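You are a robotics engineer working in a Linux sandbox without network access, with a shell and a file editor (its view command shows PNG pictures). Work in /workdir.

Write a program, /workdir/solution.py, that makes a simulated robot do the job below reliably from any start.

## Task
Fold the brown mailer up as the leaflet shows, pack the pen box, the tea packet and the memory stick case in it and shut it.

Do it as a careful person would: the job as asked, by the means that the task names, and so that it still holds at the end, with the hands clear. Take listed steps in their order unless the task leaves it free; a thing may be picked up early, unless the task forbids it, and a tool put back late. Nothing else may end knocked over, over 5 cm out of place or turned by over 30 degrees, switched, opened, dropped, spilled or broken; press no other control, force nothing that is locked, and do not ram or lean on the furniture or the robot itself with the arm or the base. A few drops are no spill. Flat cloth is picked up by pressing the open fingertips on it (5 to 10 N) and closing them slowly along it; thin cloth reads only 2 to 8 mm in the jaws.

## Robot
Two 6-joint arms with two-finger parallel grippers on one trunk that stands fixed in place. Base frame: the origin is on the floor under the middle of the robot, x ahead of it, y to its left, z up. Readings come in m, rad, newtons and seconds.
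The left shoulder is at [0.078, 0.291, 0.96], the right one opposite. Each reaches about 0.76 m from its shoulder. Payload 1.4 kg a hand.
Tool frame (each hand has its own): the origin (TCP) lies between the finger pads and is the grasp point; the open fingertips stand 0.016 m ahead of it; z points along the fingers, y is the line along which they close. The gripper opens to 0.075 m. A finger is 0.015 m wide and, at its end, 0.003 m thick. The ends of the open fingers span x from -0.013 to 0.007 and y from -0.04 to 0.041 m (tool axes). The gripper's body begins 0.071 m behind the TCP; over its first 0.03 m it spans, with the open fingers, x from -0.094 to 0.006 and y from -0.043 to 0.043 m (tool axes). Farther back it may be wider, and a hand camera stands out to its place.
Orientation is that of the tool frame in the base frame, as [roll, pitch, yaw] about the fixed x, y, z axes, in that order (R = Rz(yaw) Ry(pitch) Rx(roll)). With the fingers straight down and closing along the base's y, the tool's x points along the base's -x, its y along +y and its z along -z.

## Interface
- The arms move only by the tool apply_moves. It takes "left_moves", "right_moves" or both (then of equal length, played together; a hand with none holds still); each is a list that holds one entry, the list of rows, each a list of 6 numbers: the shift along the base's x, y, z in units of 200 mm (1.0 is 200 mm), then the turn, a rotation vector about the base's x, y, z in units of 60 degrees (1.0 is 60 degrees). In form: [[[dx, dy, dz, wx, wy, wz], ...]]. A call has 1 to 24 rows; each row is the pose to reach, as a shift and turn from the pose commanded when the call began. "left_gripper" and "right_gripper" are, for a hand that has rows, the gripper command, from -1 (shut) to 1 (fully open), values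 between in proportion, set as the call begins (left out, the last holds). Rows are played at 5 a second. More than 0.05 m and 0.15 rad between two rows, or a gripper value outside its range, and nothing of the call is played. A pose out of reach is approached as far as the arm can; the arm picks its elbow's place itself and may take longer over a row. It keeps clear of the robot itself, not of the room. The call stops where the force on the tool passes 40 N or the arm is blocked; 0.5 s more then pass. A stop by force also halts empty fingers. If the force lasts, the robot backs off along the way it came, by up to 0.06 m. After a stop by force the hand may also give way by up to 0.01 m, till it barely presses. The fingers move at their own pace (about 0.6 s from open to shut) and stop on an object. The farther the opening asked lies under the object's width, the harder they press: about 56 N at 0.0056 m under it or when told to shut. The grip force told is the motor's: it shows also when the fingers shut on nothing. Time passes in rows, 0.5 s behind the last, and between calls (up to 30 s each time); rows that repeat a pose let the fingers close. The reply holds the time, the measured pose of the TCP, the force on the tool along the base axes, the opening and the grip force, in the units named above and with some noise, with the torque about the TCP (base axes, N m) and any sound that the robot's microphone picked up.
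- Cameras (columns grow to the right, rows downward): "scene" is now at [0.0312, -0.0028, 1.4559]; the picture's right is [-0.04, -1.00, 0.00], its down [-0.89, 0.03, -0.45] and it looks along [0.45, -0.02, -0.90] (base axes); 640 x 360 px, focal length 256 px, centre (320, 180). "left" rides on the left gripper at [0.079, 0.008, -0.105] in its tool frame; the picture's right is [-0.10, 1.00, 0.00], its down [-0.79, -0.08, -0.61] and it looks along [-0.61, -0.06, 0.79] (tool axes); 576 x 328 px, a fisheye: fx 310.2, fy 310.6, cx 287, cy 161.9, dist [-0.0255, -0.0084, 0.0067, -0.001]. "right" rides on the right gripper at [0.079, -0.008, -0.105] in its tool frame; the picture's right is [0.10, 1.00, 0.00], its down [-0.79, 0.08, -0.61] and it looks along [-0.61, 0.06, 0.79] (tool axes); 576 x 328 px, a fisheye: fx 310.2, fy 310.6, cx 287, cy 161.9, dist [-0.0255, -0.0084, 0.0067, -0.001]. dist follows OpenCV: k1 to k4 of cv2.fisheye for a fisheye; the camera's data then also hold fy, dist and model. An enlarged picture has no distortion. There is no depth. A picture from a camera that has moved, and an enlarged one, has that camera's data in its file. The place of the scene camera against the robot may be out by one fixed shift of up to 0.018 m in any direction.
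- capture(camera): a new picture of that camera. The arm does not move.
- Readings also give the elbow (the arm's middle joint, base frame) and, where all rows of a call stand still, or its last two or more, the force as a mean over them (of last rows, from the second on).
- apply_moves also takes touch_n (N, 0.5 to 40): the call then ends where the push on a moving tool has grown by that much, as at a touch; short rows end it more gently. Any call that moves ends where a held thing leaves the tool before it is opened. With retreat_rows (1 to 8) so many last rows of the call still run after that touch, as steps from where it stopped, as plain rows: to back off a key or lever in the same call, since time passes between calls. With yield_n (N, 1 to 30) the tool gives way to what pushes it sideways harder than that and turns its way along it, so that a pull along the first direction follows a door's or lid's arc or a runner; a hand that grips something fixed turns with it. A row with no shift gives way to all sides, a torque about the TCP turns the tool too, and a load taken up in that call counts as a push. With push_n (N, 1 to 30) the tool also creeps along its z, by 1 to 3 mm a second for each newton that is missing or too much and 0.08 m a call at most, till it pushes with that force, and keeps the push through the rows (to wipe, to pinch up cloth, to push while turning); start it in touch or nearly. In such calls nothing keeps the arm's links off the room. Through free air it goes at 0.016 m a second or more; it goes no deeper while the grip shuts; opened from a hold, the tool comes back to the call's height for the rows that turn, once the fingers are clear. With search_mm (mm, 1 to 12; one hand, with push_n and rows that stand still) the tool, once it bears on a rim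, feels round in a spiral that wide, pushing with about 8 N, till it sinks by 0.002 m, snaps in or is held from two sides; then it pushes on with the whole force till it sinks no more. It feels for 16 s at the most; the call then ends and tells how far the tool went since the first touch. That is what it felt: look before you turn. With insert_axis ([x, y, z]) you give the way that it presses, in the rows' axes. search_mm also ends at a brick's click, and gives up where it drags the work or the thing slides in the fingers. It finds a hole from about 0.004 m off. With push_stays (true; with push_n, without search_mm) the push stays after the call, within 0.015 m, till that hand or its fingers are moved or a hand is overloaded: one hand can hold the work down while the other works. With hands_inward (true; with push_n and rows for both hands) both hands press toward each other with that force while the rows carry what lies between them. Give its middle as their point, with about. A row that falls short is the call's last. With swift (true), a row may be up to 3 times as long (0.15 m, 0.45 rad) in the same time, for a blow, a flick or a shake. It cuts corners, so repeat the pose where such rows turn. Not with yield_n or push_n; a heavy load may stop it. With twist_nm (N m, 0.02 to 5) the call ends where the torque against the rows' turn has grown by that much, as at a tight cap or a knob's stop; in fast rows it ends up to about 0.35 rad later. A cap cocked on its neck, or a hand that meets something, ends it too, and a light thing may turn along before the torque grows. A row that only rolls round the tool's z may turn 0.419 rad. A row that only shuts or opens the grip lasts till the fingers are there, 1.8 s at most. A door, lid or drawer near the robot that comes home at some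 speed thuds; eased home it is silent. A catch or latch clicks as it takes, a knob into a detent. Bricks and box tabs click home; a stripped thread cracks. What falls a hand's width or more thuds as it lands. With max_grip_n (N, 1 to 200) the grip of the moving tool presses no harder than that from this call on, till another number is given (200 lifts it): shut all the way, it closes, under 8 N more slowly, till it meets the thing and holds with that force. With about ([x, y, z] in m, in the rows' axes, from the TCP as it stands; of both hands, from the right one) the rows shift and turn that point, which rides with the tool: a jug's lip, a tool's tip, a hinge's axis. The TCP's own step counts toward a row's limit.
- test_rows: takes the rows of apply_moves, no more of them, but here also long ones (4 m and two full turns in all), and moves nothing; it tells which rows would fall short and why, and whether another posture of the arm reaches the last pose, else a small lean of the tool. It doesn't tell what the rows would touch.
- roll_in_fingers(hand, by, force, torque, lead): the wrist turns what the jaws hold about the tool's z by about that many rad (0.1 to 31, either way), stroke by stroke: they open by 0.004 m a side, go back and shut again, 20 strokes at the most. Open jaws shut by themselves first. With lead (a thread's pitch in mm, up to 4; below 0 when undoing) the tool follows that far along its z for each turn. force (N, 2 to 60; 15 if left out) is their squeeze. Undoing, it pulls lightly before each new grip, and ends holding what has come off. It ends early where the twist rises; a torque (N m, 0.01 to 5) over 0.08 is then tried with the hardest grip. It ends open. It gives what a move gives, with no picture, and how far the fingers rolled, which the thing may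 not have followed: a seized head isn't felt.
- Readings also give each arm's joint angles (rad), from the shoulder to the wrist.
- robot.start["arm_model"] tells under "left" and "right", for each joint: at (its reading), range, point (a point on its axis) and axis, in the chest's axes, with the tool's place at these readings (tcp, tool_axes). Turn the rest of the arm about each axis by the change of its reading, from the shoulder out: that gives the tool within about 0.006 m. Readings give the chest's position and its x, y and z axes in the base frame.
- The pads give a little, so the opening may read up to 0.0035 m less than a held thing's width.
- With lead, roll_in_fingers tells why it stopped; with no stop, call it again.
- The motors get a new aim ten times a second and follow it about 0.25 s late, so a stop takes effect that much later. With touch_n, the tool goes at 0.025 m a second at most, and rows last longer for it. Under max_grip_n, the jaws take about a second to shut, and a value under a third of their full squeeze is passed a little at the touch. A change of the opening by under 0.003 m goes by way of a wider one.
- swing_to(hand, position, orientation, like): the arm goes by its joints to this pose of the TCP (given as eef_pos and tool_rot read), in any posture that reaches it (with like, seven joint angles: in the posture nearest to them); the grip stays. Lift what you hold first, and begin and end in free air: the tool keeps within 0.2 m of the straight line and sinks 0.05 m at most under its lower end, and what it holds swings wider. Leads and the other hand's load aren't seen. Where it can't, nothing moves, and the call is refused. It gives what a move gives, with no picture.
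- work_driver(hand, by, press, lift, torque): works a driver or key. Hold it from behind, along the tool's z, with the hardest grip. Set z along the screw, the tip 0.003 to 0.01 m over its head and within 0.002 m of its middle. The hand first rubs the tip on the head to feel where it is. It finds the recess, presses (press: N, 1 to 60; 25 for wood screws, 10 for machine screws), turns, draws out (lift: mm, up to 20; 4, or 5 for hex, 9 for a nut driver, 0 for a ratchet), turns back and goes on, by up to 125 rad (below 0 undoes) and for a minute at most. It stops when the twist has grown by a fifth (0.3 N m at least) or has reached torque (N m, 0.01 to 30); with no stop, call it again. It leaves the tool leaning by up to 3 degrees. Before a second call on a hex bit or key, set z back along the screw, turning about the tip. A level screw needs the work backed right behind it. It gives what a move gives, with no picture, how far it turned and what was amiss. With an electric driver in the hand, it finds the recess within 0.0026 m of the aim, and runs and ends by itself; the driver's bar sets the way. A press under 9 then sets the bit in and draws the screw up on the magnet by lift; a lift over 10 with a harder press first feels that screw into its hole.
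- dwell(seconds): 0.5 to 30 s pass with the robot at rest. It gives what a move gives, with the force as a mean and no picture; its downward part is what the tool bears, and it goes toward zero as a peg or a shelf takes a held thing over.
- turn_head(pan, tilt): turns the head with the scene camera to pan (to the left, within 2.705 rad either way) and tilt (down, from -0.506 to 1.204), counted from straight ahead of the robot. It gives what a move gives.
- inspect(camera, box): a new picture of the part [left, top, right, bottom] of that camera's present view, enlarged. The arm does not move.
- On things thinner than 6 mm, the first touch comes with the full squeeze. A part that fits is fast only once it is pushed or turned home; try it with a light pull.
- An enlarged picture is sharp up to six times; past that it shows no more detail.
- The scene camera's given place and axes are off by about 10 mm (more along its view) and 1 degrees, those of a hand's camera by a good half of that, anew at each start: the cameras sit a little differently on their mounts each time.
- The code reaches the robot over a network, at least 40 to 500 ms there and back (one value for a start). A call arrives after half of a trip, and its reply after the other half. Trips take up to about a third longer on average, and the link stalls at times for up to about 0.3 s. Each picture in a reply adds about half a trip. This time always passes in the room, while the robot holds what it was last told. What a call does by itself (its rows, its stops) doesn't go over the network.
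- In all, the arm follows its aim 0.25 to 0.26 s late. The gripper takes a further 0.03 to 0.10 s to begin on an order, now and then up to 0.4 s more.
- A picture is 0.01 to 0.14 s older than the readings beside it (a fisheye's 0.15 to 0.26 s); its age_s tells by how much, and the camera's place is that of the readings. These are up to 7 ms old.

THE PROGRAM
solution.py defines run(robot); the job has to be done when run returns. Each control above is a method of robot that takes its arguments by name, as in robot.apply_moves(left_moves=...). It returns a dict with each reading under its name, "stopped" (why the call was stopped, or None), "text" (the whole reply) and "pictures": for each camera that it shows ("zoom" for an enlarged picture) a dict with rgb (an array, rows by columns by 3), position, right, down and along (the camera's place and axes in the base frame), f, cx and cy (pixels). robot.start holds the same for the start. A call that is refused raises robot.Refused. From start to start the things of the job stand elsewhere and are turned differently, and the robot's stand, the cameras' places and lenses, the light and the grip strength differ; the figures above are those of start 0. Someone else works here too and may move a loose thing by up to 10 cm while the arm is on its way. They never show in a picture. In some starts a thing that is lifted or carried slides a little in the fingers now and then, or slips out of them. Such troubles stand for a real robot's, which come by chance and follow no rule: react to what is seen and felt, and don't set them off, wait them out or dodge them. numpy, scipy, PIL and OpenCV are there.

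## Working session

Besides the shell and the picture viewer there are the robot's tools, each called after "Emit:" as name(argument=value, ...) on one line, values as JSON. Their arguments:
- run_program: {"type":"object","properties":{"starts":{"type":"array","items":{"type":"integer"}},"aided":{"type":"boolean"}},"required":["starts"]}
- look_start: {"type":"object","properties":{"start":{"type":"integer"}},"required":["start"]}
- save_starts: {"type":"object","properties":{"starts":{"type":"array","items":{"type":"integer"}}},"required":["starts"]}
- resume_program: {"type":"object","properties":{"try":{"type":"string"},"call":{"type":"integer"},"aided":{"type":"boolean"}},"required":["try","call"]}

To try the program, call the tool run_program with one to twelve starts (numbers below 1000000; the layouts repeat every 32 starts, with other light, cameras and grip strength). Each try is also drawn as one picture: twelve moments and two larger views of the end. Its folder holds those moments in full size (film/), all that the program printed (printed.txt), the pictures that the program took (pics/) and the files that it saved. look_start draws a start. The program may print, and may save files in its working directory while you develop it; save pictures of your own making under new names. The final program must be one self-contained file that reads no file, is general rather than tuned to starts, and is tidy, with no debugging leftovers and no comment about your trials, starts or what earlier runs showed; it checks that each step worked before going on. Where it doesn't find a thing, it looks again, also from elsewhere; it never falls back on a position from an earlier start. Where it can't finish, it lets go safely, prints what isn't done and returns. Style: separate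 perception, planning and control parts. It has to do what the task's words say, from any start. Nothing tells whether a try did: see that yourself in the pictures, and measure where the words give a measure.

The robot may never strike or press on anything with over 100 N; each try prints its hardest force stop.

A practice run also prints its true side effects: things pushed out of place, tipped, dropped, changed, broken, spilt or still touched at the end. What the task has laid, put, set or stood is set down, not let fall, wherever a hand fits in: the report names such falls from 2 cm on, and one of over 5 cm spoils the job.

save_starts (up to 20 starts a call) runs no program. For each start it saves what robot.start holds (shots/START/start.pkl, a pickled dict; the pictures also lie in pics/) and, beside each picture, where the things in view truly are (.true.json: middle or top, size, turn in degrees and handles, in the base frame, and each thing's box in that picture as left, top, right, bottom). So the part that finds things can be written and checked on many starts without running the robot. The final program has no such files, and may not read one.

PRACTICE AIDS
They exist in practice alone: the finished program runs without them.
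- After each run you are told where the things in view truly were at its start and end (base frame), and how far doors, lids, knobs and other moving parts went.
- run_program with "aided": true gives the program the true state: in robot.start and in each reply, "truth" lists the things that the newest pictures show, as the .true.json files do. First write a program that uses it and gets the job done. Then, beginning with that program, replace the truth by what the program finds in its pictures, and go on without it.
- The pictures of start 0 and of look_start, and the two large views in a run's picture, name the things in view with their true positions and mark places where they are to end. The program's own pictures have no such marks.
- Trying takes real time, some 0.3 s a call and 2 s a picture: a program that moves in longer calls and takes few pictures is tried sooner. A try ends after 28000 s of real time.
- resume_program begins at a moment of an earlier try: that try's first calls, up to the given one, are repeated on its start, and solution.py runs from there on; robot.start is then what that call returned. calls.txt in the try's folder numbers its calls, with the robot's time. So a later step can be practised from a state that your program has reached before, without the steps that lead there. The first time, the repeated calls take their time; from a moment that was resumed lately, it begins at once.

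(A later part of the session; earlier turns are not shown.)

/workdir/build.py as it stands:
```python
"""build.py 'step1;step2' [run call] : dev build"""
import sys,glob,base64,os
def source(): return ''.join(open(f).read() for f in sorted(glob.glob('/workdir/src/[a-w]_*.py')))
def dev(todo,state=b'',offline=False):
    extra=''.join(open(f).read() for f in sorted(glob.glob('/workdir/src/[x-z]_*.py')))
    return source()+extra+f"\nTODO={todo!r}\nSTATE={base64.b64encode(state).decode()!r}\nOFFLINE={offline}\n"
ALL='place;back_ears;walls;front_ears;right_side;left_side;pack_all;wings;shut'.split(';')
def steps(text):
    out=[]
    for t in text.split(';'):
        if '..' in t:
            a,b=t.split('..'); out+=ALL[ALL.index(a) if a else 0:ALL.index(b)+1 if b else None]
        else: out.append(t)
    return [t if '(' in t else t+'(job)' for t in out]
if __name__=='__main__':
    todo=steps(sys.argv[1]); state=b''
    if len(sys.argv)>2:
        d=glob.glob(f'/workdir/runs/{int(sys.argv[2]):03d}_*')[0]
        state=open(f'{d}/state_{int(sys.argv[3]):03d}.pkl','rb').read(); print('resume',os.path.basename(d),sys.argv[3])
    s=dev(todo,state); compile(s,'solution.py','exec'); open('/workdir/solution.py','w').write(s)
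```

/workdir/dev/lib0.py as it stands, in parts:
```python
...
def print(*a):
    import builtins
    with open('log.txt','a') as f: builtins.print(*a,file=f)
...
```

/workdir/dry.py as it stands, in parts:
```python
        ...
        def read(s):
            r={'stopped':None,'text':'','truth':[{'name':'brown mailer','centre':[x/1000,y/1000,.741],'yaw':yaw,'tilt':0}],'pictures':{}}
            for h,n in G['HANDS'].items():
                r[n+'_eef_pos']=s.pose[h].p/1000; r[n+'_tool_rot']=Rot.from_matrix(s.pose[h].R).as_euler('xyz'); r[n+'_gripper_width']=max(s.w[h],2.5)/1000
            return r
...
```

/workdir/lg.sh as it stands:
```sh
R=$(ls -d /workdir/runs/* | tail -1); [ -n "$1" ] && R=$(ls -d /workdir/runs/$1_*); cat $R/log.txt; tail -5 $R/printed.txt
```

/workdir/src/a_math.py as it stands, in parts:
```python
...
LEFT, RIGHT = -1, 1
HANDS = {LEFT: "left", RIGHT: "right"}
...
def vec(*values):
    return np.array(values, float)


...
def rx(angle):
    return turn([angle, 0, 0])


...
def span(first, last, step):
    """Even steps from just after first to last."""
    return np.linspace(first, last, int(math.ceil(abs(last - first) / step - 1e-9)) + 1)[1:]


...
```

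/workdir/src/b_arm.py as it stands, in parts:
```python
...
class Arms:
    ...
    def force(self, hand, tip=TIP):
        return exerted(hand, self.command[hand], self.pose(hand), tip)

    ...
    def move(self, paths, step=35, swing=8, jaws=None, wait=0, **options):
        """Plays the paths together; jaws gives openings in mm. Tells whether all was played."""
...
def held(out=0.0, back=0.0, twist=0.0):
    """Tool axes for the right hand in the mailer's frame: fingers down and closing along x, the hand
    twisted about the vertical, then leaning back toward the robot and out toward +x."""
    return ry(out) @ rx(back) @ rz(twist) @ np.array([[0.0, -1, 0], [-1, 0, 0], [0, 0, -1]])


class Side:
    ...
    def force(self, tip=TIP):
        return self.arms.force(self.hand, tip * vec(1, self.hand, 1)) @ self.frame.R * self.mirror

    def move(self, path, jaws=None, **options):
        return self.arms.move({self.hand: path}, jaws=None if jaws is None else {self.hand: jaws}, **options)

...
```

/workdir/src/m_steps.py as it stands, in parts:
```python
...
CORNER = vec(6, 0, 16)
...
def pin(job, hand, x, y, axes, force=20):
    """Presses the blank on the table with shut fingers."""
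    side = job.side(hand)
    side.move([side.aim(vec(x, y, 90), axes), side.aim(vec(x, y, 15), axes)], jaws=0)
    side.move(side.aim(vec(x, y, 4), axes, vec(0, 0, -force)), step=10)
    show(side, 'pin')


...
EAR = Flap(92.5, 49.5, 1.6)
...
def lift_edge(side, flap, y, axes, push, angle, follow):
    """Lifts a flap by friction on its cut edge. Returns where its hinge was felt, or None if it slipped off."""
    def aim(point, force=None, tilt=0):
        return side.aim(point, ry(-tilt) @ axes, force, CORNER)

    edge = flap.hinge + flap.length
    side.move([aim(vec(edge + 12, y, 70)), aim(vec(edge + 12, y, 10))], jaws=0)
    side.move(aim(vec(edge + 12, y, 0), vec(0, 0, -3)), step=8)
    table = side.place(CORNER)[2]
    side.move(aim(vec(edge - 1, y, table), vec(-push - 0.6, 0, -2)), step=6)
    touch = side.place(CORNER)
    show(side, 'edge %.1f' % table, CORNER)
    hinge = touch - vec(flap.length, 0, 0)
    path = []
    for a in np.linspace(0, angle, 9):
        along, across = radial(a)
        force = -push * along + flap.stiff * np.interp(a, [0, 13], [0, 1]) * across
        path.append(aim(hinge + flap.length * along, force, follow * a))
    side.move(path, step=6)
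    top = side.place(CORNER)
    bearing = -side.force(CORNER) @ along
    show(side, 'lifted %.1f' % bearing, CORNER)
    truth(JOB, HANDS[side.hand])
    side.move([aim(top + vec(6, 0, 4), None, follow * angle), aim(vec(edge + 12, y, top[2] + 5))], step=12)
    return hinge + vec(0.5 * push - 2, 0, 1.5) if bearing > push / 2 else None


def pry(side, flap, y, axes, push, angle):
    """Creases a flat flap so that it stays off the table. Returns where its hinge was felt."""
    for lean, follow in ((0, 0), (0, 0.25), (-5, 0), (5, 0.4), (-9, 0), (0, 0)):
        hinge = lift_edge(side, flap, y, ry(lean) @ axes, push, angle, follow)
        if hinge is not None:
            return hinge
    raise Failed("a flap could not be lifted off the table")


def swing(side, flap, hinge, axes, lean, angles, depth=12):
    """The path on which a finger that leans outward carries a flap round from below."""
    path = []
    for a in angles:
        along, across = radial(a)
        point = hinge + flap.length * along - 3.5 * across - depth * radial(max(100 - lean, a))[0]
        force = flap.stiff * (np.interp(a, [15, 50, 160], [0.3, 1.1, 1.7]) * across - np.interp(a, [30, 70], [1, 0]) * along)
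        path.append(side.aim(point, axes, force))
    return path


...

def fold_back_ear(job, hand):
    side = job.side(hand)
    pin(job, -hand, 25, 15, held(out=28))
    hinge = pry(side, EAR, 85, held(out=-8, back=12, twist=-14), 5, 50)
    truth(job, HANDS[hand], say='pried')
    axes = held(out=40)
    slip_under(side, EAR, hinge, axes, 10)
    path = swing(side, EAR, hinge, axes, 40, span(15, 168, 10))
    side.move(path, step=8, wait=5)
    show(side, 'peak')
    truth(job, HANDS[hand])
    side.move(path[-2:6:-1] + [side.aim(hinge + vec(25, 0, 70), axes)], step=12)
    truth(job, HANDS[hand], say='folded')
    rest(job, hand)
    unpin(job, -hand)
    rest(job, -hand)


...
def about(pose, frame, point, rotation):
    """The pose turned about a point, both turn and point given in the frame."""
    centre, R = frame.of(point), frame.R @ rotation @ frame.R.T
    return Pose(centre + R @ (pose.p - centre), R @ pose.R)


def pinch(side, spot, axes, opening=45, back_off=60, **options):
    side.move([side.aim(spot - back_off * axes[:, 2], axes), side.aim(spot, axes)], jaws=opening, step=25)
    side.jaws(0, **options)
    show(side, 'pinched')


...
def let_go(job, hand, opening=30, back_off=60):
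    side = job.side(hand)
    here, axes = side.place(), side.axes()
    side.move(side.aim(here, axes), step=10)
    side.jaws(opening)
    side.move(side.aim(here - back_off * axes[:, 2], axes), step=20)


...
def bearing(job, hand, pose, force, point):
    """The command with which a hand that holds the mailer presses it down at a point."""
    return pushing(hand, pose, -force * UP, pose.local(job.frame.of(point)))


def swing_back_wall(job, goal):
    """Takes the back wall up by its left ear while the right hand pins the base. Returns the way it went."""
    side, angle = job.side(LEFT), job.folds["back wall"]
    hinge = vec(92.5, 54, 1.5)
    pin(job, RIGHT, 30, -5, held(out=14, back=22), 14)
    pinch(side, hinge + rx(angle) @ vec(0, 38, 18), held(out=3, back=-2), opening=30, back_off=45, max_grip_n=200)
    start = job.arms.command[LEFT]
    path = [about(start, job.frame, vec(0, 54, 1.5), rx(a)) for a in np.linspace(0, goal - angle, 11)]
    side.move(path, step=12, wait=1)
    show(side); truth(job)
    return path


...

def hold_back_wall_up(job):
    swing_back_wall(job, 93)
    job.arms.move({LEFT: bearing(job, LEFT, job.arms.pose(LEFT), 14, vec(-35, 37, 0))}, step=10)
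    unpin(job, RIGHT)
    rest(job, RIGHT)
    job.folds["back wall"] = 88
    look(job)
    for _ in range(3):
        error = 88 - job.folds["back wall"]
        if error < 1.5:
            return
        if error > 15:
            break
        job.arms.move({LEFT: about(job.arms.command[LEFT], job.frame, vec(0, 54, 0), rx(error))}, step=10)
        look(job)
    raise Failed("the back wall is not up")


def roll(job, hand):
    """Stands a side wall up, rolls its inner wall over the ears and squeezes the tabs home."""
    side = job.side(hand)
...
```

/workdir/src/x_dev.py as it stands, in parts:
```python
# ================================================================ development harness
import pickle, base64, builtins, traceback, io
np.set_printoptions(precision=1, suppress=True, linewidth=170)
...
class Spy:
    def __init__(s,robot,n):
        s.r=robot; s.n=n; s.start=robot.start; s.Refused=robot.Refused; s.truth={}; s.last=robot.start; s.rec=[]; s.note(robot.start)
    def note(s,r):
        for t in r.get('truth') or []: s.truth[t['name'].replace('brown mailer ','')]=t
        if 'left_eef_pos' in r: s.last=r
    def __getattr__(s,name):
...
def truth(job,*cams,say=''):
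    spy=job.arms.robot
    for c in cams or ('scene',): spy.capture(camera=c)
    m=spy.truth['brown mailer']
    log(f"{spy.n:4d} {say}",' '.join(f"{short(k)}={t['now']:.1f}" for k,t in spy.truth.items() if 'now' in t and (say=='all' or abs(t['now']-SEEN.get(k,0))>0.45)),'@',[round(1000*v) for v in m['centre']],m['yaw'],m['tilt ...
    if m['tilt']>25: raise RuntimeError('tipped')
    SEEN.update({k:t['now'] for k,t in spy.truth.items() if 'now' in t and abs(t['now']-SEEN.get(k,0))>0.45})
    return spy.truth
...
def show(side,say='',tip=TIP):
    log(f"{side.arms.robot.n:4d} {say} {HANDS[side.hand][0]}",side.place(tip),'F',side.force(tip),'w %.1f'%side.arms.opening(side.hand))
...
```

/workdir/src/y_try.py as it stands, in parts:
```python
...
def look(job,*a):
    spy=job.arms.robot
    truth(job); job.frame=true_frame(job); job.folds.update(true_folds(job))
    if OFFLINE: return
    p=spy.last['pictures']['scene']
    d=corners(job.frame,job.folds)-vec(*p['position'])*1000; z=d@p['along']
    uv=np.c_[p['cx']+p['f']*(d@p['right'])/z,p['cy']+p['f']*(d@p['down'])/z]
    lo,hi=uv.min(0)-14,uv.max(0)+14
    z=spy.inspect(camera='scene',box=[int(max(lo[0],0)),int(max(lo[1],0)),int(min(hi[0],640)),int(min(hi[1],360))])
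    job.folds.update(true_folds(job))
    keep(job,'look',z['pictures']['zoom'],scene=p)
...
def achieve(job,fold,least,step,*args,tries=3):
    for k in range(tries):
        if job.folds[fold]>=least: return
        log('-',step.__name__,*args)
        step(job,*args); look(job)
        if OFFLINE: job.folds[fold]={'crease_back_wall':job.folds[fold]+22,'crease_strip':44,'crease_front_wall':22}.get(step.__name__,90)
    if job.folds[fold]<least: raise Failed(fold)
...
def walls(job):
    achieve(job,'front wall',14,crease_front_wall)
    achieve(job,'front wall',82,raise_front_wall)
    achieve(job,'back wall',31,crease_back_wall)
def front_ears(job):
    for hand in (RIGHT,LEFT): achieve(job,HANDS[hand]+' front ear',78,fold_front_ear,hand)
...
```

Emit:
run_program(starts=[1,12,22], aided=true)

```text
start 1: the program ran to its end; ended at 4 s after 3 calls; force stops 0; side effects: none; picture: runs/055_start1/film.png
truly, at the start (base frame, m): brown mailer middle [0.323, 0.083, 0.741], turned -93.0 degrees; pen box middle [0.316, -0.385, 0.748], turned -179.0 degrees; brown mailer inside top [0.327, 0.083, 0.743], turned -93.0 degrees; tea packet middle [0.38, -0.25, 0.748], turned -90.0 degrees; memory stick case middle [0.522, -0.243, 0.748], turned 29.0 degrees; brown mailer front wall middle [0.234, 0.087, 0.741], turned to 0.0 degrees (shut 90.0, open 0.0); brown mailer right front ear middle [0.23, -0.029, 0.741], turned to -0.0 degrees (shut 90.0, open 0.0); brown mailer right outer wall middle [0.318, -0.048, 0.741], turned to -0.0 degrees (shut 90.0, open 0.0); brown mailer right wall top middle [0.316, -0.087, 0.741], turned to 0.0 degrees (shut 90.0, open 0.0); brown mailer right back ear middle [0.406, -0.037, 0.741], turned to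 0.0 degrees (shut 90.0, open 0.0); brown mailer back wall middle [0.413, 0.079, 0.741], turned to -0.0 degrees (shut 90.0, open 0.0); brown mailer right inner wall middle [0.314, -0.125, 0.741], turned to 0.0 degrees (shut 90.0, open 0.0); brown mailer left front ear middle [0.241, 0.203, 0.741], turned to -0.0 degrees (shut 90.0, open 0.0); brown mailer left outer wall middle [0.329, 0.215, 0.741], turned to -0.0 degrees (shut 90.0, open 0.0); brown mailer left back ear middle [0.417, 0.196, 0.741], turned to 0.0 degrees (shut 90.0, open 0.0); brown mailer left wall top middle [0.331, 0.253, 0.741], turned to 0.0 degrees (shut 90.0, open 0.0)
truly, at the end (base frame, m): brown mailer middle [0.323, 0.083, 0.741], turned -93.0 degrees; pen box middle [0.316, -0.385, 0.748], turned -179.0 degrees; brown mailer inside top [0.327, 0.083, 0.743], turned -93.0 degrees; tea packet middle [0.38, -0.25, 0.748], turned -90.0 degrees; memory stick case middle [0.522, -0.243, 0.748], turned 29.0 degrees; brown mailer left inner wall middle [0.333, 0.292, 0.741], turned to 0.0 degrees (shut 90.0, open 0.0); brown mailer left wall top middle [0.331, 0.253, 0.741], turned to 0.0 degrees (shut 90.0, open 0.0); red t-shirt middle [0.43, 0.578, 0.77]; brown mailer left outer wall middle [0.329, 0.215, 0.741], turned to -0.0 degrees (shut 90.0, open 0.0); brown mailer left front ear middle [0.241, 0.203, 0.741], turned to -0.0 degrees (shut 90.0, open 0.0); brown mailer left back ear middle [0.417, 0.196, 0.741], turned to 0.0 degrees (shut 90.0, open 0.0); brown mailer right inner wall middle [0.314, -0.125, 0.741], turned to 0.0 degrees (shut 90.0, open 0.0); brown mailer front wall middle [0.234, 0.087, 0.741], turned to 0.0 degrees (shut 90.0, open 0.0); brown mailer left lid wing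 middle [0.505, 0.186, 0.741], turned to 0.0 degrees (shut 90.0, open 0.0); brown mailer right wall top middle [0.316, -0.087, 0.741], turned to 0.0 degrees (shut 90.0, open 0.0); brown mailer back wall middle [0.413, 0.079, 0.741], turned to -0.0 degrees (shut 90.0, open 0.0)
truly, parts that move: brown mailer front wall turns from 90 (shut) to 0 (open) degrees: 0 at the start, 0 to 0 on the way, 0 at the end; brown mailer right front ear turns from 90 (shut) to 0 (open) degrees: -0 at the start, -0 to -0 on the way, -0 at the end; brown mailer right outer wall turns from 90 (shut) to 0 (open) degrees: -0 at the start, -0 to -0 on the way, -0 at the end; brown mailer right wall top turns from 90 (shut) to 0 (open) degrees: 0 at the start, 0 to 0 on the way, 0 at the end; brown mailer right back ear turns from 90 (shut) to 0 (open) degrees: 0 at the start, 0 to 0 on the way, 0 at the end; brown mailer back wall turns from 90 (shut) to 0 (open) degrees: -0 at the start, -0 to -0 on the way, -0 at the end; brown mailer right inner wall turns from 90 (shut) to 0 (open) degrees: 0 at the start, 0 to 0 on the way, 0 at the end; brown mailer left front ear turns from 90 (shut) to 0 (open) degrees: -0 at the start, -0 to -0 on the way, -0 at the end

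start 12: the program ran to its end; ended at 4 s after 3 calls; force stops 0; side effects: none; picture: runs/055_start12/film.png
truly, at the start (base frame, m): brown mailer middle [0.378, 0.087, 0.741], turned -56.0 degrees; pen box middle [0.336, -0.336, 0.748], turned 73.0 degrees; brown mailer inside top [0.381, 0.089, 0.743], turned -56.0 degrees; tea packet middle [0.494, -0.359, 0.748], turned -42.0 degrees; memory stick case middle [0.54, -0.245, 0.748], turned -85.0 degrees; brown mailer front wall middle [0.304, 0.038, 0.741], turned to 0.0 degrees (shut 90.0, open 0.0); brown mailer right front ear middle [0.369, -0.059, 0.741], turned to -0.0 degrees (shut 90.0, open 0.0); brown mailer left front ear middle [0.24, 0.135, 0.741], turned to -0.0 degrees (shut 90.0, open 0.0); brown mailer right outer wall middle [0.451, -0.022, 0.741], turned to -0.0 degrees (shut 90.0, open 0.0); brown mailer left outer wall middle [0.305, 0.197, 0.741], turned to -0.0 degrees (shut 90.0, open 0.0); brown mailer right wall top middle [0.472, -0.055, 0.741], turned to 0.0 degrees (shut 90.0, open 0.0); brown mailer left wall top middle [0.284, 0.229, 0.741], turned to -0.0 degrees (shut 90.0, open 0.0); brown mailer back wall middle [0.453, 0.137, 0.741], turned to -0.0 degrees (shut 90.0, open 0.0); brown mailer right inner wall middle [0.494, -0.086, 0.741], turned to 0.0 degrees (shut 90.0, open 0.0); brown mailer right back ear middle [0.516, 0.039, 0.741], turned to 0.0 degrees (shut 90.0, open 0.0); brown mailer left back ear middle [0.387, 0.233, 0.741], turned to 0.0 degrees (shut 90.0, open 0.0)
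truly, at the end (base frame, m): brown mailer middle [0.378, 0.087, 0.741], turned -56.0 degrees; pen box middle [0.336, -0.336, 0.748], turned 73.0 degrees; brown mailer inside top [0.381, 0.089, 0.743], turned -56.0 degrees; tea packet middle [0.494, -0.359, 0.748], turned -42.0 degrees; memory stick case middle [0.54, -0.245, 0.748], turned -85.0 degrees; brown mailer left inner wall middle [0.262, 0.261, 0.741], turned to 0.0 degrees (shut 90.0, open 0.0); brown mailer left wall top middle [0.284, 0.229, 0.741], turned to -0.0 degrees (shut 90.0, open 0.0); brown mailer left back ear middle [0.387, 0.233, 0.741], turned to 0.0 degrees (shut 90.0, open 0.0); brown mailer left outer wall middle [0.305, 0.197, 0.741], turned to -0.0 degrees (shut 90.0, open 0.0); red t-shirt middle [0.48, 0.578, 0.77]; brown mailer left lid wing middle [0.464, 0.278, 0.741], turned to 0.0 degrees (shut 90.0, open 0.0); brown mailer left front ear middle [0.24, 0.135, 0.741], turned to -0.0 degrees (shut 90.0, open 0.0); brown mailer back wall middle [0.453, 0.137, 0.741], turned to -0.0 degrees (shut 90.0, open 0.0); brown mailer lid middle [0.526, 0.186, 0.741], turned to -0.0 degrees (shut 90.0, open 0.0); brown mailer tuck flap middle [0.596, 0.232, 0.741], turned to -0.0 degrees (shut 90.0, open 0.0); brown mailer front wall middle [0.304, 0.038, 0.741], turned to 0.0 degrees (shut 90.0, open 0.0)
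truly, parts that move: brown mailer front wall turns from 90 (shut) to 0 (open) degrees: 0 at the start, 0 to 0 on the way, 0 at the end; brown mailer right front ear turns from 90 (shut) to 0 (open) degrees: -0 at the start, -0 to -0 on the way, -0 at the end; brown mailer left front ear turns from 90 (shut) to 0 (open) degrees: -0 at the start, -0 to -0 on the way, -0 at the end; brown mailer right outer wall turns from 90 (shut) to 0 (open) degrees: -0 at the start, -0 to -0 on the way, -0 at the end; brown mailer left outer wall turns from 90 (shut) to 0 (open) degrees: -0 at the start, -0 to -0 on the way, -0 at the end; brown mailer right wall top turns from 90 (shut) to 0 (open) degrees: 0 at the start, 0 to 0 on the way, 0 at the end; brown mailer left wall top turns from 90 (shut) to 0 (open) degrees: -0 at the start, -0 to -0 on the way, -0 at the end; brown mailer back wall turns from 90 (shut) to 0 (open) degrees: -0 at the start, -0 to -0 on the way, -0 at the end

start 22: the program ran to its end; ended at 4 s after 3 calls; force stops 0; side effects: none; picture: runs/055_start22/film.png
truly, at the start (base frame, m): brown mailer middle [0.396, 0.133, 0.741], turned -107.0 degrees; pen box middle [0.31, -0.288, 0.748], turned -104.0 degrees; brown mailer inside top [0.4, 0.132, 0.743], turned -107.0 degrees; tea packet middle [0.443, -0.337, 0.748], turned -108.0 degrees; memory stick case middle [0.604, -0.339, 0.748], turned 14.0 degrees; brown mailer right front ear middle [0.277, 0.048, 0.741], turned to -0.0 degrees (shut 90.0, open 0.0); brown mailer right outer wall middle [0.357, 0.008, 0.741], turned to -0.0 degrees (shut 90.0, open 0.0); brown mailer right wall top middle [0.346, -0.029, 0.741], turned to 0.0 degrees (shut 90.0,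 open 0.0); brown mailer right inner wall middle [0.334, -0.066, 0.741], turned to 0.0 degrees (shut 90.0, open 0.0); brown mailer front wall middle [0.311, 0.16, 0.741], turned to 0.0 degrees (shut 90.0, open 0.0); brown mailer right back ear middle [0.446, -0.004, 0.741], turned to 0.0 degrees (shut 90.0, open 0.0); brown mailer back wall middle [0.482, 0.107, 0.741], turned to -0.0 degrees (shut 90.0, open 0.0); brown mailer left front ear middle [0.346, 0.271, 0.741], turned to -0.0 degrees (shut 90.0, open 0.0); brown mailer right lid wing middle [0.532, -0.025, 0.741], turned to 0.0 degrees (shut 90.0, open 0.0); brown mailer left outer wall middle [0.435, 0.259, 0.741], turned to -0.0 degrees (shut 90.0, open 0.0); brown mailer lid middle [0.566, 0.081, 0.741], turned to -0.0 degrees (shut 90.0, open 0.0)
truly, at the end (base frame, m): brown mailer middle [0.396, 0.133, 0.741], turned -107.0 degrees; pen box middle [0.31, -0.288, 0.748], turned -104.0 degrees; brown mailer inside top [0.4, 0.132, 0.743], turned -107.0 degrees; tea packet middle [0.443, -0.337, 0.748], turned -108.0 degrees; memory stick case middle [0.604, -0.339, 0.748], turned 14.0 degrees; brown mailer left front ear middle [0.346, 0.271, 0.741], turned to -0.0 degrees (shut 90.0, open 0.0); brown mailer left inner wall middle [0.458, 0.333, 0.741], turned to 0.0 degrees (shut 90.0, open 0.0); brown mailer left wall top middle [0.446, 0.296, 0.741], turned to 0.0 degrees (shut 90.0, open 0.0); brown mailer left outer wall middle [0.435, 0.259, 0.741], turned to -0.0 degrees (shut 90.0, open 0.0); red t-shirt middle [0.48, 0.578, 0.77]; brown mailer front wall middle [0.311, 0.16, 0.741], turned to 0.0 degrees (shut 90.0, open 0.0); brown mailer left back ear middle [0.515, 0.219, 0.741], turned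 to 0.0 degrees (shut 90.0, open 0.0); brown mailer right inner wall middle [0.334, -0.066, 0.741], turned to 0.0 degrees (shut 90.0, open 0.0); brown mailer right front ear middle [0.277, 0.048, 0.741], turned to -0.0 degrees (shut 90.0, open 0.0); brown mailer back wall middle [0.482, 0.107, 0.741], turned to -0.0 degrees (shut 90.0, open 0.0)
truly, parts that move: brown mailer right front ear turns from 90 (shut) to 0 (open) degrees: -0 at the start, -0 to -0 on the way, -0 at the end; brown mailer right outer wall turns from 90 (shut) to 0 (open) degrees: -0 at the start, -0 to -0 on the way, -0 at the end; brown mailer right wall top turns from 90 (shut) to 0 (open) degrees: 0 at the start, 0 to 0 on the way, 0 at the end; brown mailer right inner wall turns from 90 (shut) to 0 (open) degrees: 0 at the start, 0 to 0 on the way, 0 at the end; brown mailer front wall turns from 90 (shut) to 0 (open) degrees: 0 at the start, 0 to 0 on the way, 0 at the end; brown mailer right back ear turns from 90 (shut) to 0 (open) degrees: 0 at the start, 0 to 0 on the way, 0 at the end; brown mailer back wall turns from 90 (shut) to 0 (open) degrees: -0 at the start, -0 to -0 on the way, -0 at the end; brown mailer left front ear turns from 90 (shut) to 0 (open) degrees: -0 at the start, -0 to -0 on the way, -0 at the end
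```

```bash
cd /workdir && cat runs/055_start1/log.txt; cat runs/055_start1/calls.txt | cut -c1-200
```

```text
== setup(job)
   3   @ [323, 83, 741] -93.0 
  File "solution.py", line 925, in setup
  File "solution.py", line 904, in look
KeyError: 'scene'
1 1.2 s turn_head
2 3.7 s apply_moves
3 3.8 s capture
```

```bash
cd /workdir && sed -i "s/s.truth={}; s.last=robot.start;/s.truth={}; s.pics={}; s.last=robot.start;/; s/        if 'left_eef_pos' in r: s.last=r/        s.pics.update(r.get('pictures') or {})/" src/x_dev.py && sed -i "s/p=spy.last\['pictures'\]\['scene'\]/p=spy.pics['scene']/" src/y_try.py && grep -n "inspect" dev/*.py | head -3 | cut -c1-200; python3 - <<'E'
import pickle
s=pickle.load(open('/workdir/shots/9/start.pkl','rb')); print({k:type(v).__name__ for k,v in s['pictures']['scene'].items()}, list(s))
E
python3 build.py 'setup;..'
```

```text
dev/lib0.py:100:        return s.note(s.r.inspect(camera='scene',box=[int(u-w),int(v-h),int(u+w),int(v+h)]))['pictures']['zoom']
{'position': 'ndarray', 'right': 'ndarray', 'down': 'ndarray', 'along': 'ndarray', 'f': 'float', 'cx': 'float', 'cy': 'float', 'age_s': 'float', 'rgb': 'ndarray'} ['stopped', 'text', 'clock', 'left_eef_pos', 'left_tool_rot', 'left_ft_force', 'left_wrist_torque', 'left_gripper_width', 'left_grasp_force', 'left_joint angles', 'left_elbow', 'right_eef_pos', 'right_tool_rot', 'right_ft_force', 'right_wrist_torque', 'right_gripper_width', 'right_grasp_force', 'right_joint angles', 'right_elbow', 'chest position', 'chest axes', 'head pan, tilt', 'pictures', 'arm_model']
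```

Emit:
run_program(starts=[22], aided=true)

```text
start 22: the program ran to its end; ended at 144 s after 76 calls; force stops 0; side effects: mailer front is still touched; mailer left back ear is still touched; picture: runs/056_start22/film.png
truly, at the start (base frame, m): brown mailer middle [0.396, 0.133, 0.741], turned -107.0 degrees; pen box middle [0.31, -0.288, 0.748], turned -104.0 degrees; brown mailer inside top [0.4, 0.132, 0.743], turned -107.0 degrees; tea packet middle [0.443, -0.337, 0.748], turned -108.0 degrees; memory stick case middle [0.604, -0.339, 0.748], turned 14.0 degrees; brown mailer right front ear middle [0.277, 0.048, 0.741], turned to -0.0 degrees (shut 90.0, open 0.0); brown mailer right outer wall middle [0.357, 0.008, 0.741], turned to -0.0 degrees (shut 90.0, open 0.0); brown mailer right wall top middle [0.346, -0.029, 0.741], turned to 0.0 degrees (shut 90.0, open 0.0); brown mailer right inner wall middle [0.334, -0.066, 0.741], turned to 0.0 degrees (shut 90.0, open 0.0); brown mailer front wall middle [0.311, 0.16, 0.741], turned to 0.0 degrees (shut 90.0, open 0.0); brown mailer right back ear middle [0.446, -0.004, 0.741], turned to 0.0 degrees (shut 90.0, open 0.0); brown mailer back wall middle [0.482, 0.107, 0.741], turned to -0.0 degrees (shut 90.0, open 0.0); brown mailer left front ear middle [0.346, 0.271, 0.741], turned to -0.0 degrees (shut 90.0, open 0.0); brown mailer right lid wing middle [0.532, -0.025, 0.741], turned to 0.0 degrees (shut 90.0, open 0.0); brown mailer left outer wall middle [0.435, 0.259, 0.741], turned to -0.0 degrees (shut 90.0, open 0.0); brown mailer lid middle [0.566, 0.081, 0.741], turned to -0.0 degrees (shut 90.0, open 0.0)
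truly, at the end (base frame, m): brown mailer middle [0.385, 0.046, 0.783], turned -91.0 degrees; pen box middle [0.31, -0.288, 0.748], turned -104.0 degrees; brown mailer inside top [0.386, 0.046, 0.787], turned -91.0 degrees; tea packet middle [0.443, -0.337, 0.748], turned -108.0 degrees; brown mailer left back ear middle [0.421, 0.139, 0.865], turned to 86.1 degrees (shut 90.0, open 0.0); brown mailer right front ear middle [0.314, -0.07, 0.741], turned to -0.2 degrees (shut 90.0, open 0.0); brown mailer front wall middle [0.314, 0.046, 0.742], turned to 49.2 degrees (shut 90.0, open 0.0); brown mailer left outer wall middle [0.386, 0.177, 0.783], turned to 0.4 degrees (shut 90.0, open 0.0); brown mailer right outer wall middle [0.382, -0.086, 0.784], turned to 3.8 degrees (shut 90.0, open 0.0); brown mailer back wall middle [0.44, 0.045, 0.853], turned to 5.7 degrees (shut 90.0, open 0.0); brown mailer left lid wing middle [0.491, 0.155, 0.925], turned to 0.1 degrees (shut 90.0, open 0.0); brown mailer left wall top middle [0.386, 0.216, 0.783], turned to 0.3 degrees (shut 90.0, open 0.0); brown mailer right wall top middle [0.379, -0.124, 0.786], turned to -0.1 degrees (shut 90.0, open 0.0); brown mailer left inner wall middle [0.386, 0.254, 0.784], turned to -0.0 degrees (shut 90.0, open 0.0); brown mailer lid middle [0.491, 0.045, 0.925], turned to 0.2 degrees (shut 90.0, open 0.0); brown mailer right back ear middle [0.419, -0.046, 0.865], turned to 93.3 degrees (shut 90.0, open 0.0)
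truly, parts that move: brown mailer right front ear turns from 90 (shut) to 0 (open) degrees: -0 at the start, -0.2 to 0.2 on the way, -0.2 at the end; brown mailer right outer wall turns from 90 (shut) to 0 (open) degrees: -0 at the start, -0 to 3.8 on the way, 3.8 at the end; brown mailer right wall top turns from 90 (shut) to 0 (open) degrees: 0 at the start, -0.2 to 0 on the way, -0.1 at the end; brown mailer right inner wall turns from 90 (shut) to 0 (open) degrees: 0 at the start, 0 to 0.2 on the way, 0.1 at the end; brown mailer front wall turns from 90 (shut) to 0 (open) degrees: 0 at the start, 0 to 49.2 on the way, 49.2 at the end; brown mailer right back ear turns from 90 (shut) to 0 (open) degrees: 0 at the start, 0 to 168.9 on the way, 93.3 at the end; brown mailer back wall turns from 90 (shut) to 0 (open) degrees: -0 at the start, -0.3 to 5.7 on the way, 5.7 at the end; brown mailer left front ear turns from 90 (shut) to 0 (open) degrees: -0 at the start, -0 to 0.1 on the way, 0 at the end
```

```bash
cd /workdir && sh lg.sh
```

```text
== setup(job)
   3   @ [396, 133, 741] -107.0 
   state 4
== place(job)
   7  l [154.8   0.3   1.1] F [-4.1 -1.6 -6.1] w 0.2
   7  r [196.6   1.2   2.5] F [ 2.7  1.6 -6.6] w 0.2
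  10   @ [401, 59, 742] -94.0 
  14  l [152.1  -2.2   0.9] F [-3.6 -1.1 -6.1] w 0.2
  14  r [197.2  -1.6   2.6] F [ 2.3  2.4 -6.9] w 0.2
  17   @ [405, 44, 742] -91.0 
   state 18
== back_ears(job)
- fold_back_ear 1
  20 pin l [32.2 11.7  2.3] F [ -1.6   0.2 -20.8] w 0.2
  25 edge 0.8 r [137.5  82.1   1.7] F [-5.   0.5 -2.4] w 0.2
  26 lifted 2.3 r [102.8  80.   37.5] F [-1.8  0.1 -1.5] w 0.2
  27  Rbe=16.5 @ [404, 44, 741] -91.0 
  31 edge 1.4 r [139.5  81.4   1.7] F [-5.3  0.5 -2.3] w 0.2
  32 lifted 3.0 r [102.7  82.1  39.4] F [-1.6  0.1 -2.6] w 0.2
  33  Rbe=82.6 @ [404, 44, 741] -91.0 
  35 pried Rbe=40.7 @ [404, 44, 741] -91.0 
  38 peak r [55.8 79.2 11.3] F [-0.6  0.1 -2.1] w 0.2
  39  Rbe=168.9 @ [404, 44, 741] -91.0 
  41 folded Rbe=94.3 @ [404, 44, 741] -91.0 
  45   @ [404, 44, 741] -91.0 
- fold_back_ear -1
  48 pin r [34.1  8.6  0.6] F [ -1.6   0.3 -20.9] w 0.2
  53 edge -0.4 l [138.   80.8   0.2] F [-5.   0.6 -2.6] w 0.2
  54 lifted 4.1 l [125.9  80.3  32.8] F [-5.3 -0.6 -0.9] w 0.2
  55  Lbe=40.0 @ [404, 44, 741] -91.0 
  57 pried Lbe=16.0 @ [404, 44, 741] -91.0 
  60 peak l [59.7 80.4 12.4] F [-2.5  0.4 -3.4] w 0.2
  61  Lbe=172.0 @ [405, 44, 741] -91.0 
  63 folded Lbe=97.2 @ [405, 44, 741] -91.0 
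  67  Rbe=93.3 @ [405, 44, 741] -91.0 
   state 68
== walls(job)
- crease_front_wall
  70 pin r [ 52.9 -85.6   4.4] F [ -1.9   0.1 -22.5] w 0.2
  74 pinched l [90.9 79.  23.8] F [ 0.3 -0.1 -0.4] w 2.1
  75  l [ 90.3   8.6 122.5] F [ 1.7 -6.2  4.2] w 2.1
  76  Row=3.8 FW=49.2 BW=5.7 Lbe=86.1 @ [385, 46, 783] -91.0 49
  File "solution.py", line 942, in walls
  File "solution.py", line 936, in achieve
  File "solution.py", line 471, in crease_front_wall
  File "solution.py", line 866, in truth
RuntimeError: tipped
```

```bash
cd /workdir && sed -i "s/    if m\['tilt'\]>25: raise RuntimeError('tipped')/    if m['tilt']>60: raise RuntimeError('tipped')/" src/x_dev.py && python3 build.py 'walls..' 56 68
```

```text
resume 056_start22 68
```

Emit:
resume_program(try="056_start22", call=68, aided=true)

```text
start 22: the program ran to its end; ended at 511 s after 185 calls; force stops 0; side effects: mailer right side is still touched; picture: runs/057_start22/film.png
truly, at the start (base frame, m): brown mailer middle [0.396, 0.133, 0.741], turned -107.0 degrees; pen box middle [0.31, -0.288, 0.748], turned -104.0 degrees; brown mailer inside top [0.4, 0.132, 0.743], turned -107.0 degrees; tea packet middle [0.443, -0.337, 0.748], turned -108.0 degrees; memory stick case middle [0.604, -0.339, 0.748], turned 14.0 degrees; brown mailer right front ear middle [0.277, 0.048, 0.741], turned to -0.0 degrees (shut 90.0, open 0.0); brown mailer right outer wall middle [0.357, 0.008, 0.741], turned to -0.0 degrees (shut 90.0, open 0.0); brown mailer right wall top middle [0.346, -0.029, 0.741], turned to 0.0 degrees (shut 90.0, open 0.0); brown mailer right inner wall middle [0.334, -0.066, 0.741], turned to 0.0 degrees (shut 90.0, open 0.0); brown mailer front wall middle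 [0.311, 0.16, 0.741], turned to 0.0 degrees (shut 90.0, open 0.0); brown mailer right back ear middle [0.446, -0.004, 0.741], turned to 0.0 degrees (shut 90.0, open 0.0); brown mailer back wall middle [0.482, 0.107, 0.741], turned to -0.0 degrees (shut 90.0, open 0.0); brown mailer left front ear middle [0.346, 0.271, 0.741], turned to -0.0 degrees (shut 90.0, open 0.0); brown mailer right lid wing middle [0.532, -0.025, 0.741], turned to 0.0 degrees (shut 90.0, open 0.0); brown mailer left outer wall middle [0.435, 0.259, 0.741], turned to -0.0 degrees (shut 90.0, open 0.0); brown mailer lid middle [0.566, 0.081, 0.741], turned to -0.0 degrees (shut 90.0, open 0.0)
truly, at the end (base frame, m): brown mailer middle [0.324, 0.117, 0.742], turned -90.0 degrees; pen box middle [0.309, -0.288, 0.748], turned -104.0 degrees; brown mailer inside top [0.328, 0.117, 0.743], turned -90.0 degrees; tea packet middle [0.457, -0.347, 0.748], turned -101.0 degrees; memory stick case middle [0.604, -0.339, 0.748], turned 14.0 degrees; brown mailer right front ear middle [0.289, 0.026, 0.778], turned to 94.1 degrees (shut 90.0, open 0.0); brown mailer right outer wall middle [0.323, -0.015, 0.744], turned to 4.4 degrees (shut 90.0, open 0.0); brown mailer right wall top middle [0.323, -0.053, 0.747], turned to 1.0 degrees (shut 90.0, open 0.0); brown mailer right back ear middle [0.398, 0.025, 0.778], turned to 93.0 degrees (shut 90.0, open 0.0); brown mailer right inner wall middle [0.323, -0.091, 0.752], turned to 1.1 degrees (shut 90.0, open 0.0); brown mailer front wall middle [0.265, 0.117, 0.776], turned to 83.4 degrees (shut 90.0, open 0.0); brown mailer back wall middle [0.41, 0.117, 0.757], turned to 25.3 degrees (shut 90.0, open 0.0); brown mailer right lid wing middle [0.489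, 0.005, 0.793], turned to 0.0 degrees (shut 90.0, open 0.0); brown mailer left front ear middle [0.29, 0.212, 0.778], turned to 84.4 degrees (shut 90.0, open 0.0); brown mailer lid middle [0.49, 0.116, 0.793], turned to -1.0 degrees (shut 90.0, open 0.0); brown mailer left back ear middle [0.398, 0.208, 0.778], turned to 91.3 degrees (shut 90.0, open 0.0)
truly, parts that move: brown mailer right front ear turns from 90 (shut) to 0 (open) degrees: -0 at the start, -77 to 172 on the way, 94.1 at the end; brown mailer right outer wall turns from 90 (shut) to 0 (open) degrees: -0 at the start, -0.1 to 70.4 on the way, 4.4 at the end; brown mailer right wall top turns from 90 (shut) to 0 (open) degrees: 0 at the start, -0.3 to 7.8 on the way, 1 at the end; brown mailer right inner wall turns from 90 (shut) to 0 (open) degrees: 0 at the start, -0.1 to 7.2 on the way, 1.1 at the end; brown mailer front wall turns from 90 (shut) to 0 (open) degrees: 0 at the start, 0 to 161.1 on the way, 83.4 at the end; brown mailer right back ear turns from 90 (shut) to 0 (open) degrees: 0 at the start, 0 to 168.9 on the way, 93 at the end; brown mailer back wall turns from 90 (shut) to 0 (open) degrees: -0 at the start, -0.1 to 82.8 on the way, 25.3 at the end; brown mailer left front ear turns from 90 (shut) to 0 (open) degrees: -0 at the start, -77 to 172 on the way, 84.4 at the end
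```

```bash
cd /workdir && sh lg.sh
```

```text
== walls(job)
- crease_front_wall
  70 pin r [ 52.6 -85.4   4.5] F [ -1.9   0.1 -22.5] w 0.1
  74 pinched l [91.2 79.7 23.6] F [ 0.2 -0.1 -0.3] w 1.8
  75  l [ 90.9   8.5 123.5] F [ 1.4 -5.   3.1] w 1.8
  76  Row=4.1 FW=49.7 Rbe=93.3 BW=5.4 Lbe=86.0 @ [384, 46, 783] -91.0 50
  84  Row=0.3 FW=23.0 BW=0.0 Lbe=87.3 @ [401, 47, 742] -92.0 
- raise_front_wall
  87 pin l [28.1 26.7  2.3] F [ -2.    0.3 -23.3] w 0.0
  96  r [10.9 34.8 20.1] F [ -6.9  -0.9 -19.5] w 0.1
  97  Rfe=-77.0 FW=161.1 Lfe=-77.0 @ [401, 47, 741] -92.0 
 101  Rfe=-39.4 FW=91.3 Lfe=-39.4 @ [401, 47, 742] -92.0 
- crease_back_wall
 104 pin r [ 37.  -12.5   5.4] F [ -2.1   1.9 -18. ] w 0.1
 108 pinched l [90.8 93.4 22.4] F [ 0.3 -0.1 -0.7] w 2.2
 109  l [89.8 59.4 50.9] F [-0.5  4.3 -4.2] w 2.2
 110  BW=56.7 Lbe=88.9 @ [402, 48, 741] -93.0 
 117  FW=83.6 BW=21.5 @ [402, 46, 761] -93.0 20
- crease_back_wall
 120 pin r [ 36.9 -10.8   5.5] F [ -2.1   1.7 -17.8] w 0.1
 124 pinched l [90.5 84.2 34.6] F [ 0.4 -0.2 -0.6] w 1.9
 125  l [89.9 47.7 54.6] F [-1.   5.1 -5.7] w 1.9
 126  BW=70.7 @ [400, 47, 741] -94.0 
 133  FW=80.9 BW=27.6 @ [403, 45, 765] -94.0 26
- crease_back_wall
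 136 pin r [36.3 -9.8  5.3] F [ -1.9   1.5 -17.3] w 0.1
 140 pinched l [94.5 79.7 36.3] F [-0.3 -0.1 -0.3] w 2.1
 141  l [92.9 41.1 48.5] F [-1.1  4.2 -4.5] w 2.1
 142  FW=81.4 BW=82.8 lid=-0.8 Lbe=92.8 @ [401, 54, 741] -98.0 
 149  BW=35.1 lid=-1.3 Lbe=90.9 @ [402, 54, 742] -98.0 
   state 150
== front_ears(job)
- fold_front_ear 1
 152 pinched l [ 47.8 -52.5  41.9] F [ 0.3 -0.3  0.4] w 2.2
 154  FW=90.9 BW=31.5 @ [406, 41, 741] -91.0 
 158  r [ 56.5 -55.3  43.9] F [-0.2 -6.2 -1.4] w 0.1
 159  Rfe=172.0 @ [401, 39, 742] -94.0 
 166  Rfe=94.9 FW=80.7 BW=31.0 @ [373, 67, 769] -93.0 30
- fold_front_ear -1
 169 pinched r [ 47.7 -51.9  42.5] F [ 0.1 -0.3  0.1] w 0.0
 171  FW=91.6 BW=28.9 @ [414, 100, 768] -94.0 28
 175  l [  64.3 -113.4   33.9] F [ 0.1 -0.1  0.6] w 0.0
 176  FW=92.3 BW=28.3 Lfe=-30.3 @ [457, 94, 757] -113.0 16
 183  lid=-0.5 @ [464, 94, 765] -112.0 25
- fold_front_ear -1
 186 pinched r [ 49.4 -54.6  44.5] F [-1.1  0.3 -1.5] w 0.1
 188  FW=91.8 BW=29.7 @ [506, 111, 752] -111.0 11
 192  l [  50.6 -109.4   33.7] F [0.4 0.  0.6] w 0.0
 193   @ [539, 75, 748] -126.0 6
 200   @ [542, 77, 747] -127.0 6
- fold_front_ear -1
 203 pinched r [ 46.7 -53.5  44.1] F [-0.3  0.1 -0.5] w 2.0
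 205  BW=30.8 Low=0.7 @ [397, 32, 741] -90.0 
 209  l [ 56.1 -58.4  42.1] F [ 0.4 -6.  -0.8] w 0.0
 210  Lfe=172.0 @ [390, 35, 742] -86.0 
 217  Rfe=89.4 FW=80.1 Lfe=94.4 Low=0.1 @ [334, -71, 769] -79.0 30
   state 218
== right_side(job)
 220 pinched l [ 49.  -54.4  41.2] F [ 0.1 -0.1  0.3] w 0.0
 222  FW=85.3 BW=27.6 Low=1.0 Liw=-0.6 Lwt=-0.5 Lw=0.8 @ [344, -120, 754] -82.0 11
- crease_strip 1
 225  Low=-0.0 Liw=-1.2 Lwt=-1.4 @ [349, -120, 767] -82.0 28
 229  r [ 64.6  -4.  120.1] F [-1.4  0.3 -0.4] w 0.1
 230  Row=12.3 Rwt=7.8 Riw=7.2 BW=29.0 Lfe=93.8 Low=12.4 Liw=1.1 Lwt=2.4 @ [325, 14, 771] -82.0 16
 233  BW=28.1 Low=0.2 lid=-1.0 Lwt=0.8 @ [326, 10, 745] -82.0 3
- crease_strip 1
 236  Row=0.7 Rwt=1.2 Riw=1.2 @ [330, 9, 767] -81.0 27
 240  r [ 65.4  -3.9 120.7] F [-1.6  0.3 -0.9] w 0.1
 241  Row=70.4 Rwt=5.3 Riw=4.4 FW=88.4 BW=29.5 Low=6.1 Lwt=0.3 @ [318, 59, 752] -82.0 6
 244  Riw=1.1 Low=0.8 Liw=0.2 @ [316, 59, 744] -83.0 3
 250  Row=31.0 Rwt=1.0 FW=74.0 BW=24.1 Lfe=84.4 Low=0.1 @ [315, 56, 764] -79.0 25
  !! 253 right hand out of reach, approached as far as the arm can: row 5 (row 5: the arm would meet the robot's body; short by 0.009 m and 0.017 rad)
  File "solution.py", line 356, in pin
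  File "solution.py", line 255, in move
  File "solution.py", line 213, in move
  File "solution.py", line 853, in call
RuntimeError: reach
```

```bash
cd /workdir && python3 - <<'E'
s=open('/workdir/src/m_steps.py').read()
def between(s,a,b,new):
    i=s.index(a); j=s.index(b,i); return s[:i]+new+s[j:]
s=between(s,"def swing_back_wall","    job.arms.move({LEFT: bearing(job, LEFT",'''def hold_back_wall_up(job):
    """Swings the back wall up by its left ear, in strokes with a new grip each, and keeps it there."""
    side, hinge = job.side(LEFT), vec(92.5, 54, 1.5)
    pin(job, RIGHT, 30, -5, held(out=14, back=22), 14)
    angle = 0
    for goal in (58, 84, 92):
        pinch(side, hinge + rx(angle) @ vec(0, 38, 18), held(out=3, back=-2), opening=30, back_off=45, max_grip_n=200)
        start = job.arms.command[LEFT]

        def stroke(first, last):
            return [about(start, job.frame, hinge, rx(a - angle)) for a in span(first, last, 6)]

        side.move(stroke(angle, goal), step=12, wait=1)
        show(side); truth(job)
        if goal < 90:
            slack = 0.5 * (goal - 15)
            side.move(stroke(goal, slack), step=14)
            let_go(job, LEFT, 30, 35)
            angle = slack
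''')
s=between(s,"def pry(","def swing(","")
s=s.replace('''    """Lifts a flap by friction on its cut edge. Returns where its hinge was felt, or None if it slipped off."""''','''    """Creases a flat flap by friction on its cut edge. Returns where its hinge was felt."""''')
s=s.replace('''    bearing = -side.force(CORNER) @ along
    show(side, 'lifted %.1f' % bearing, CORNER)
    truth(JOB, HANDS[side.hand])
''','''    show(side, 'lifted', CORNER)
''').replace("1.5) if bearing > push / 2 else None","1.5)")
s=between(s,"def fold_back_ear","    axes = held(out=40)",'''def fold_back_ear(job, hand, attempt):
    side = job.side(hand)
    pin(job, -hand, 25, 15, held(out=28))
    hinge = vec(EAR.hinge, 85, 1.5)
    if job.folds[HANDS[hand] + " back ear"] < 11:
        lean, follow = ((0, 0), (0, 0.25), (-5, 0), (5, 0.4), (-9, 0))[attempt % 5]
        hinge = lift_edge(side, EAR, 85, held(out=lean - 8, back=12, twist=-14), 5, 50, follow)
    truth(job, HANDS[hand], say='pried')
''')
s=s.replace("    truth(job, HANDS[hand], say='folded')\n","")
open('/workdir/src/m_steps.py','w').write(s)
s=open('/workdir/src/y_try.py').read()
s=s.replace("    achieve(job,'back wall',31,crease_back_wall)\n","").replace("step(job,*args); look(job)","step(job,*args,*([k] if step is fold_back_ear else [])); look(job)")
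open('/workdir/src/y_try.py','w').write(s)
s=open('/workdir/src/x_dev.py').read()
s=s.replace("    if m['tilt']>60: raise","    if m['tilt']>60 or (m['tilt']>12 and sys._getframe(1).f_code.co_name=='look'): raise").replace("import pickle,","import sys, pickle,")
open('/workdir/src/x_dev.py','w').write(s)
E
python3 dry.py "setup(job,400,40);..right_side" 400,40,-90 | cut -c1-150; python3 build.py 'walls..' 56 68
```

```text
POSE (400.0, 40.0, -90.0)
**raise_front_wall:5<achieve:4<walls:2               margin 0.45 r4 gap 71 ('f-', 'cam') axes 254 plate 30 table 62
**hold_back_wall_up:12<right_side:3                  margin 0.50 lreach gap 65 ('rail', 'rail') axes 163 plate 65 table 10
resume 056_start22 68
```

Emit:
resume_program(try="056_start22", call=68, aided=true)

```text
start 22: the program ran to its end; ended at 399 s after 137 calls; force stops 1, the hardest at 40 N; side effects: mailer left back ear is still touched; mailer right side is still touched; mailer right inner is still touched; picture: runs/058_start22/film.png
truly, at the start (base frame, m): brown mailer middle [0.396, 0.133, 0.741], turned -107.0 degrees; pen box middle [0.31, -0.288, 0.748], turned -104.0 degrees; brown mailer inside top [0.4, 0.132, 0.743], turned -107.0 degrees; tea packet middle [0.443, -0.337, 0.748], turned -108.0 degrees; memory stick case middle [0.604, -0.339, 0.748], turned 14.0 degrees; brown mailer right front ear middle [0.277, 0.048, 0.741], turned to -0.0 degrees (shut 90.0, open 0.0); brown mailer right outer wall middle [0.357, 0.008, 0.741], turned to -0.0 degrees (shut 90.0, open 0.0); brown mailer right wall top middle [0.346, -0.029, 0.741], turned to 0.0 degrees (shut 90.0, open 0.0); brown mailer right inner wall middle [0.334, -0.066, 0.741], turned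 to 0.0 degrees (shut 90.0, open 0.0); brown mailer front wall middle [0.311, 0.16, 0.741], turned to 0.0 degrees (shut 90.0, open 0.0); brown mailer right back ear middle [0.446, -0.004, 0.741], turned to 0.0 degrees (shut 90.0, open 0.0); brown mailer back wall middle [0.482, 0.107, 0.741], turned to -0.0 degrees (shut 90.0, open 0.0); brown mailer left front ear middle [0.346, 0.271, 0.741], turned to -0.0 degrees (shut 90.0, open 0.0); brown mailer right lid wing middle [0.532, -0.025, 0.741], turned to 0.0 degrees (shut 90.0, open 0.0); brown mailer left outer wall middle [0.435, 0.259, 0.741], turned to -0.0 degrees (shut 90.0, open 0.0); brown mailer lid middle [0.566, 0.081, 0.741], turned to -0.0 degrees (shut 90.0, open 0.0)
truly, at the end (base frame, m): brown mailer middle [0.408, 0.047, 0.742], turned -91.0 degrees; pen box middle [0.31, -0.288, 0.748], turned -104.0 degrees; brown mailer inside top [0.412, 0.047, 0.744], turned -91.0 degrees; tea packet middle [0.443, -0.337, 0.748], turned -108.0 degrees; memory stick case middle [0.604, -0.339, 0.748], turned 14.0 degrees; brown mailer right outer wall middle [0.406, -0.048, 0.778], turned to 90.2 degrees (shut 90.0, open 0.0); brown mailer left back ear middle [0.442, 0.139, 0.778], turned to 88.9 degrees (shut 90.0, open 0.0); brown mailer right inner wall middle [0.406, -0.042, 0.781], turned to 114.3 degrees (shut 90.0, open 0.0); brown mailer right front ear middle [0.376, -0.045, 0.775], turned to 89.7 degrees (shut 90.0, open 0.0); brown mailer right back ear middle [0.437, -0.046, 0.777], turned to 89.7 degrees (shut 90.0, open 0.0); brown mailer right wall top middle [0.405, -0.045, 0.815], turned to 65.6 degrees (shut 90.0, open 0.0); brown mailer left front ear middle [0.381, 0.139, 0.776],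 turned to 94.2 degrees (shut 90.0, open 0.0); brown mailer left outer wall middle [0.412, 0.179, 0.743], turned to 0.0 degrees (shut 90.0, open 0.0); brown mailer left lid wing middle [0.469, 0.156, 0.866], turned to 0.2 degrees (shut 90.0, open 0.0); brown mailer left wall top middle [0.413, 0.218, 0.743], turned to 0.2 degrees (shut 90.0, open 0.0); brown mailer back wall middle [0.463, 0.046, 0.779], turned to 87.7 degrees (shut 90.0, open 0.0)
truly, parts that move: brown mailer right front ear turns from 90 (shut) to 0 (open) degrees: -0 at the start, -76.9 to 172 on the way, 89.7 at the end; brown mailer right outer wall turns from 90 (shut) to 0 (open) degrees: -0 at the start, -0 to 90.5 on the way, 90.2 at the end; brown mailer right wall top turns from 90 (shut) to 0 (open) degrees: 0 at the start, -0.1 to 72 on the way, 65.6 at the end; brown mailer right inner wall turns from 90 (shut) to 0 (open) degrees: 0 at the start, 0 to 116 on the way, 114.3 at the end; brown mailer front wall turns from 90 (shut) to 0 (open) degrees: 0 at the start, 0 to 161.1 on the way, 92 at the end; brown mailer right back ear turns from 90 (shut) to 0 (open) degrees: 0 at the start, 0 to 93.3 on the way, 89.7 at the end; brown mailer back wall turns from 90 (shut) to 0 (open) degrees: -0 at the start, -0.1 to 88.3 on the way, 87.7 at the end; brown mailer left front ear turns from 90 (shut) to 0 (open) degrees: -0 at the start, -76.9 to 172 on the way, 94.2 at the end
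```

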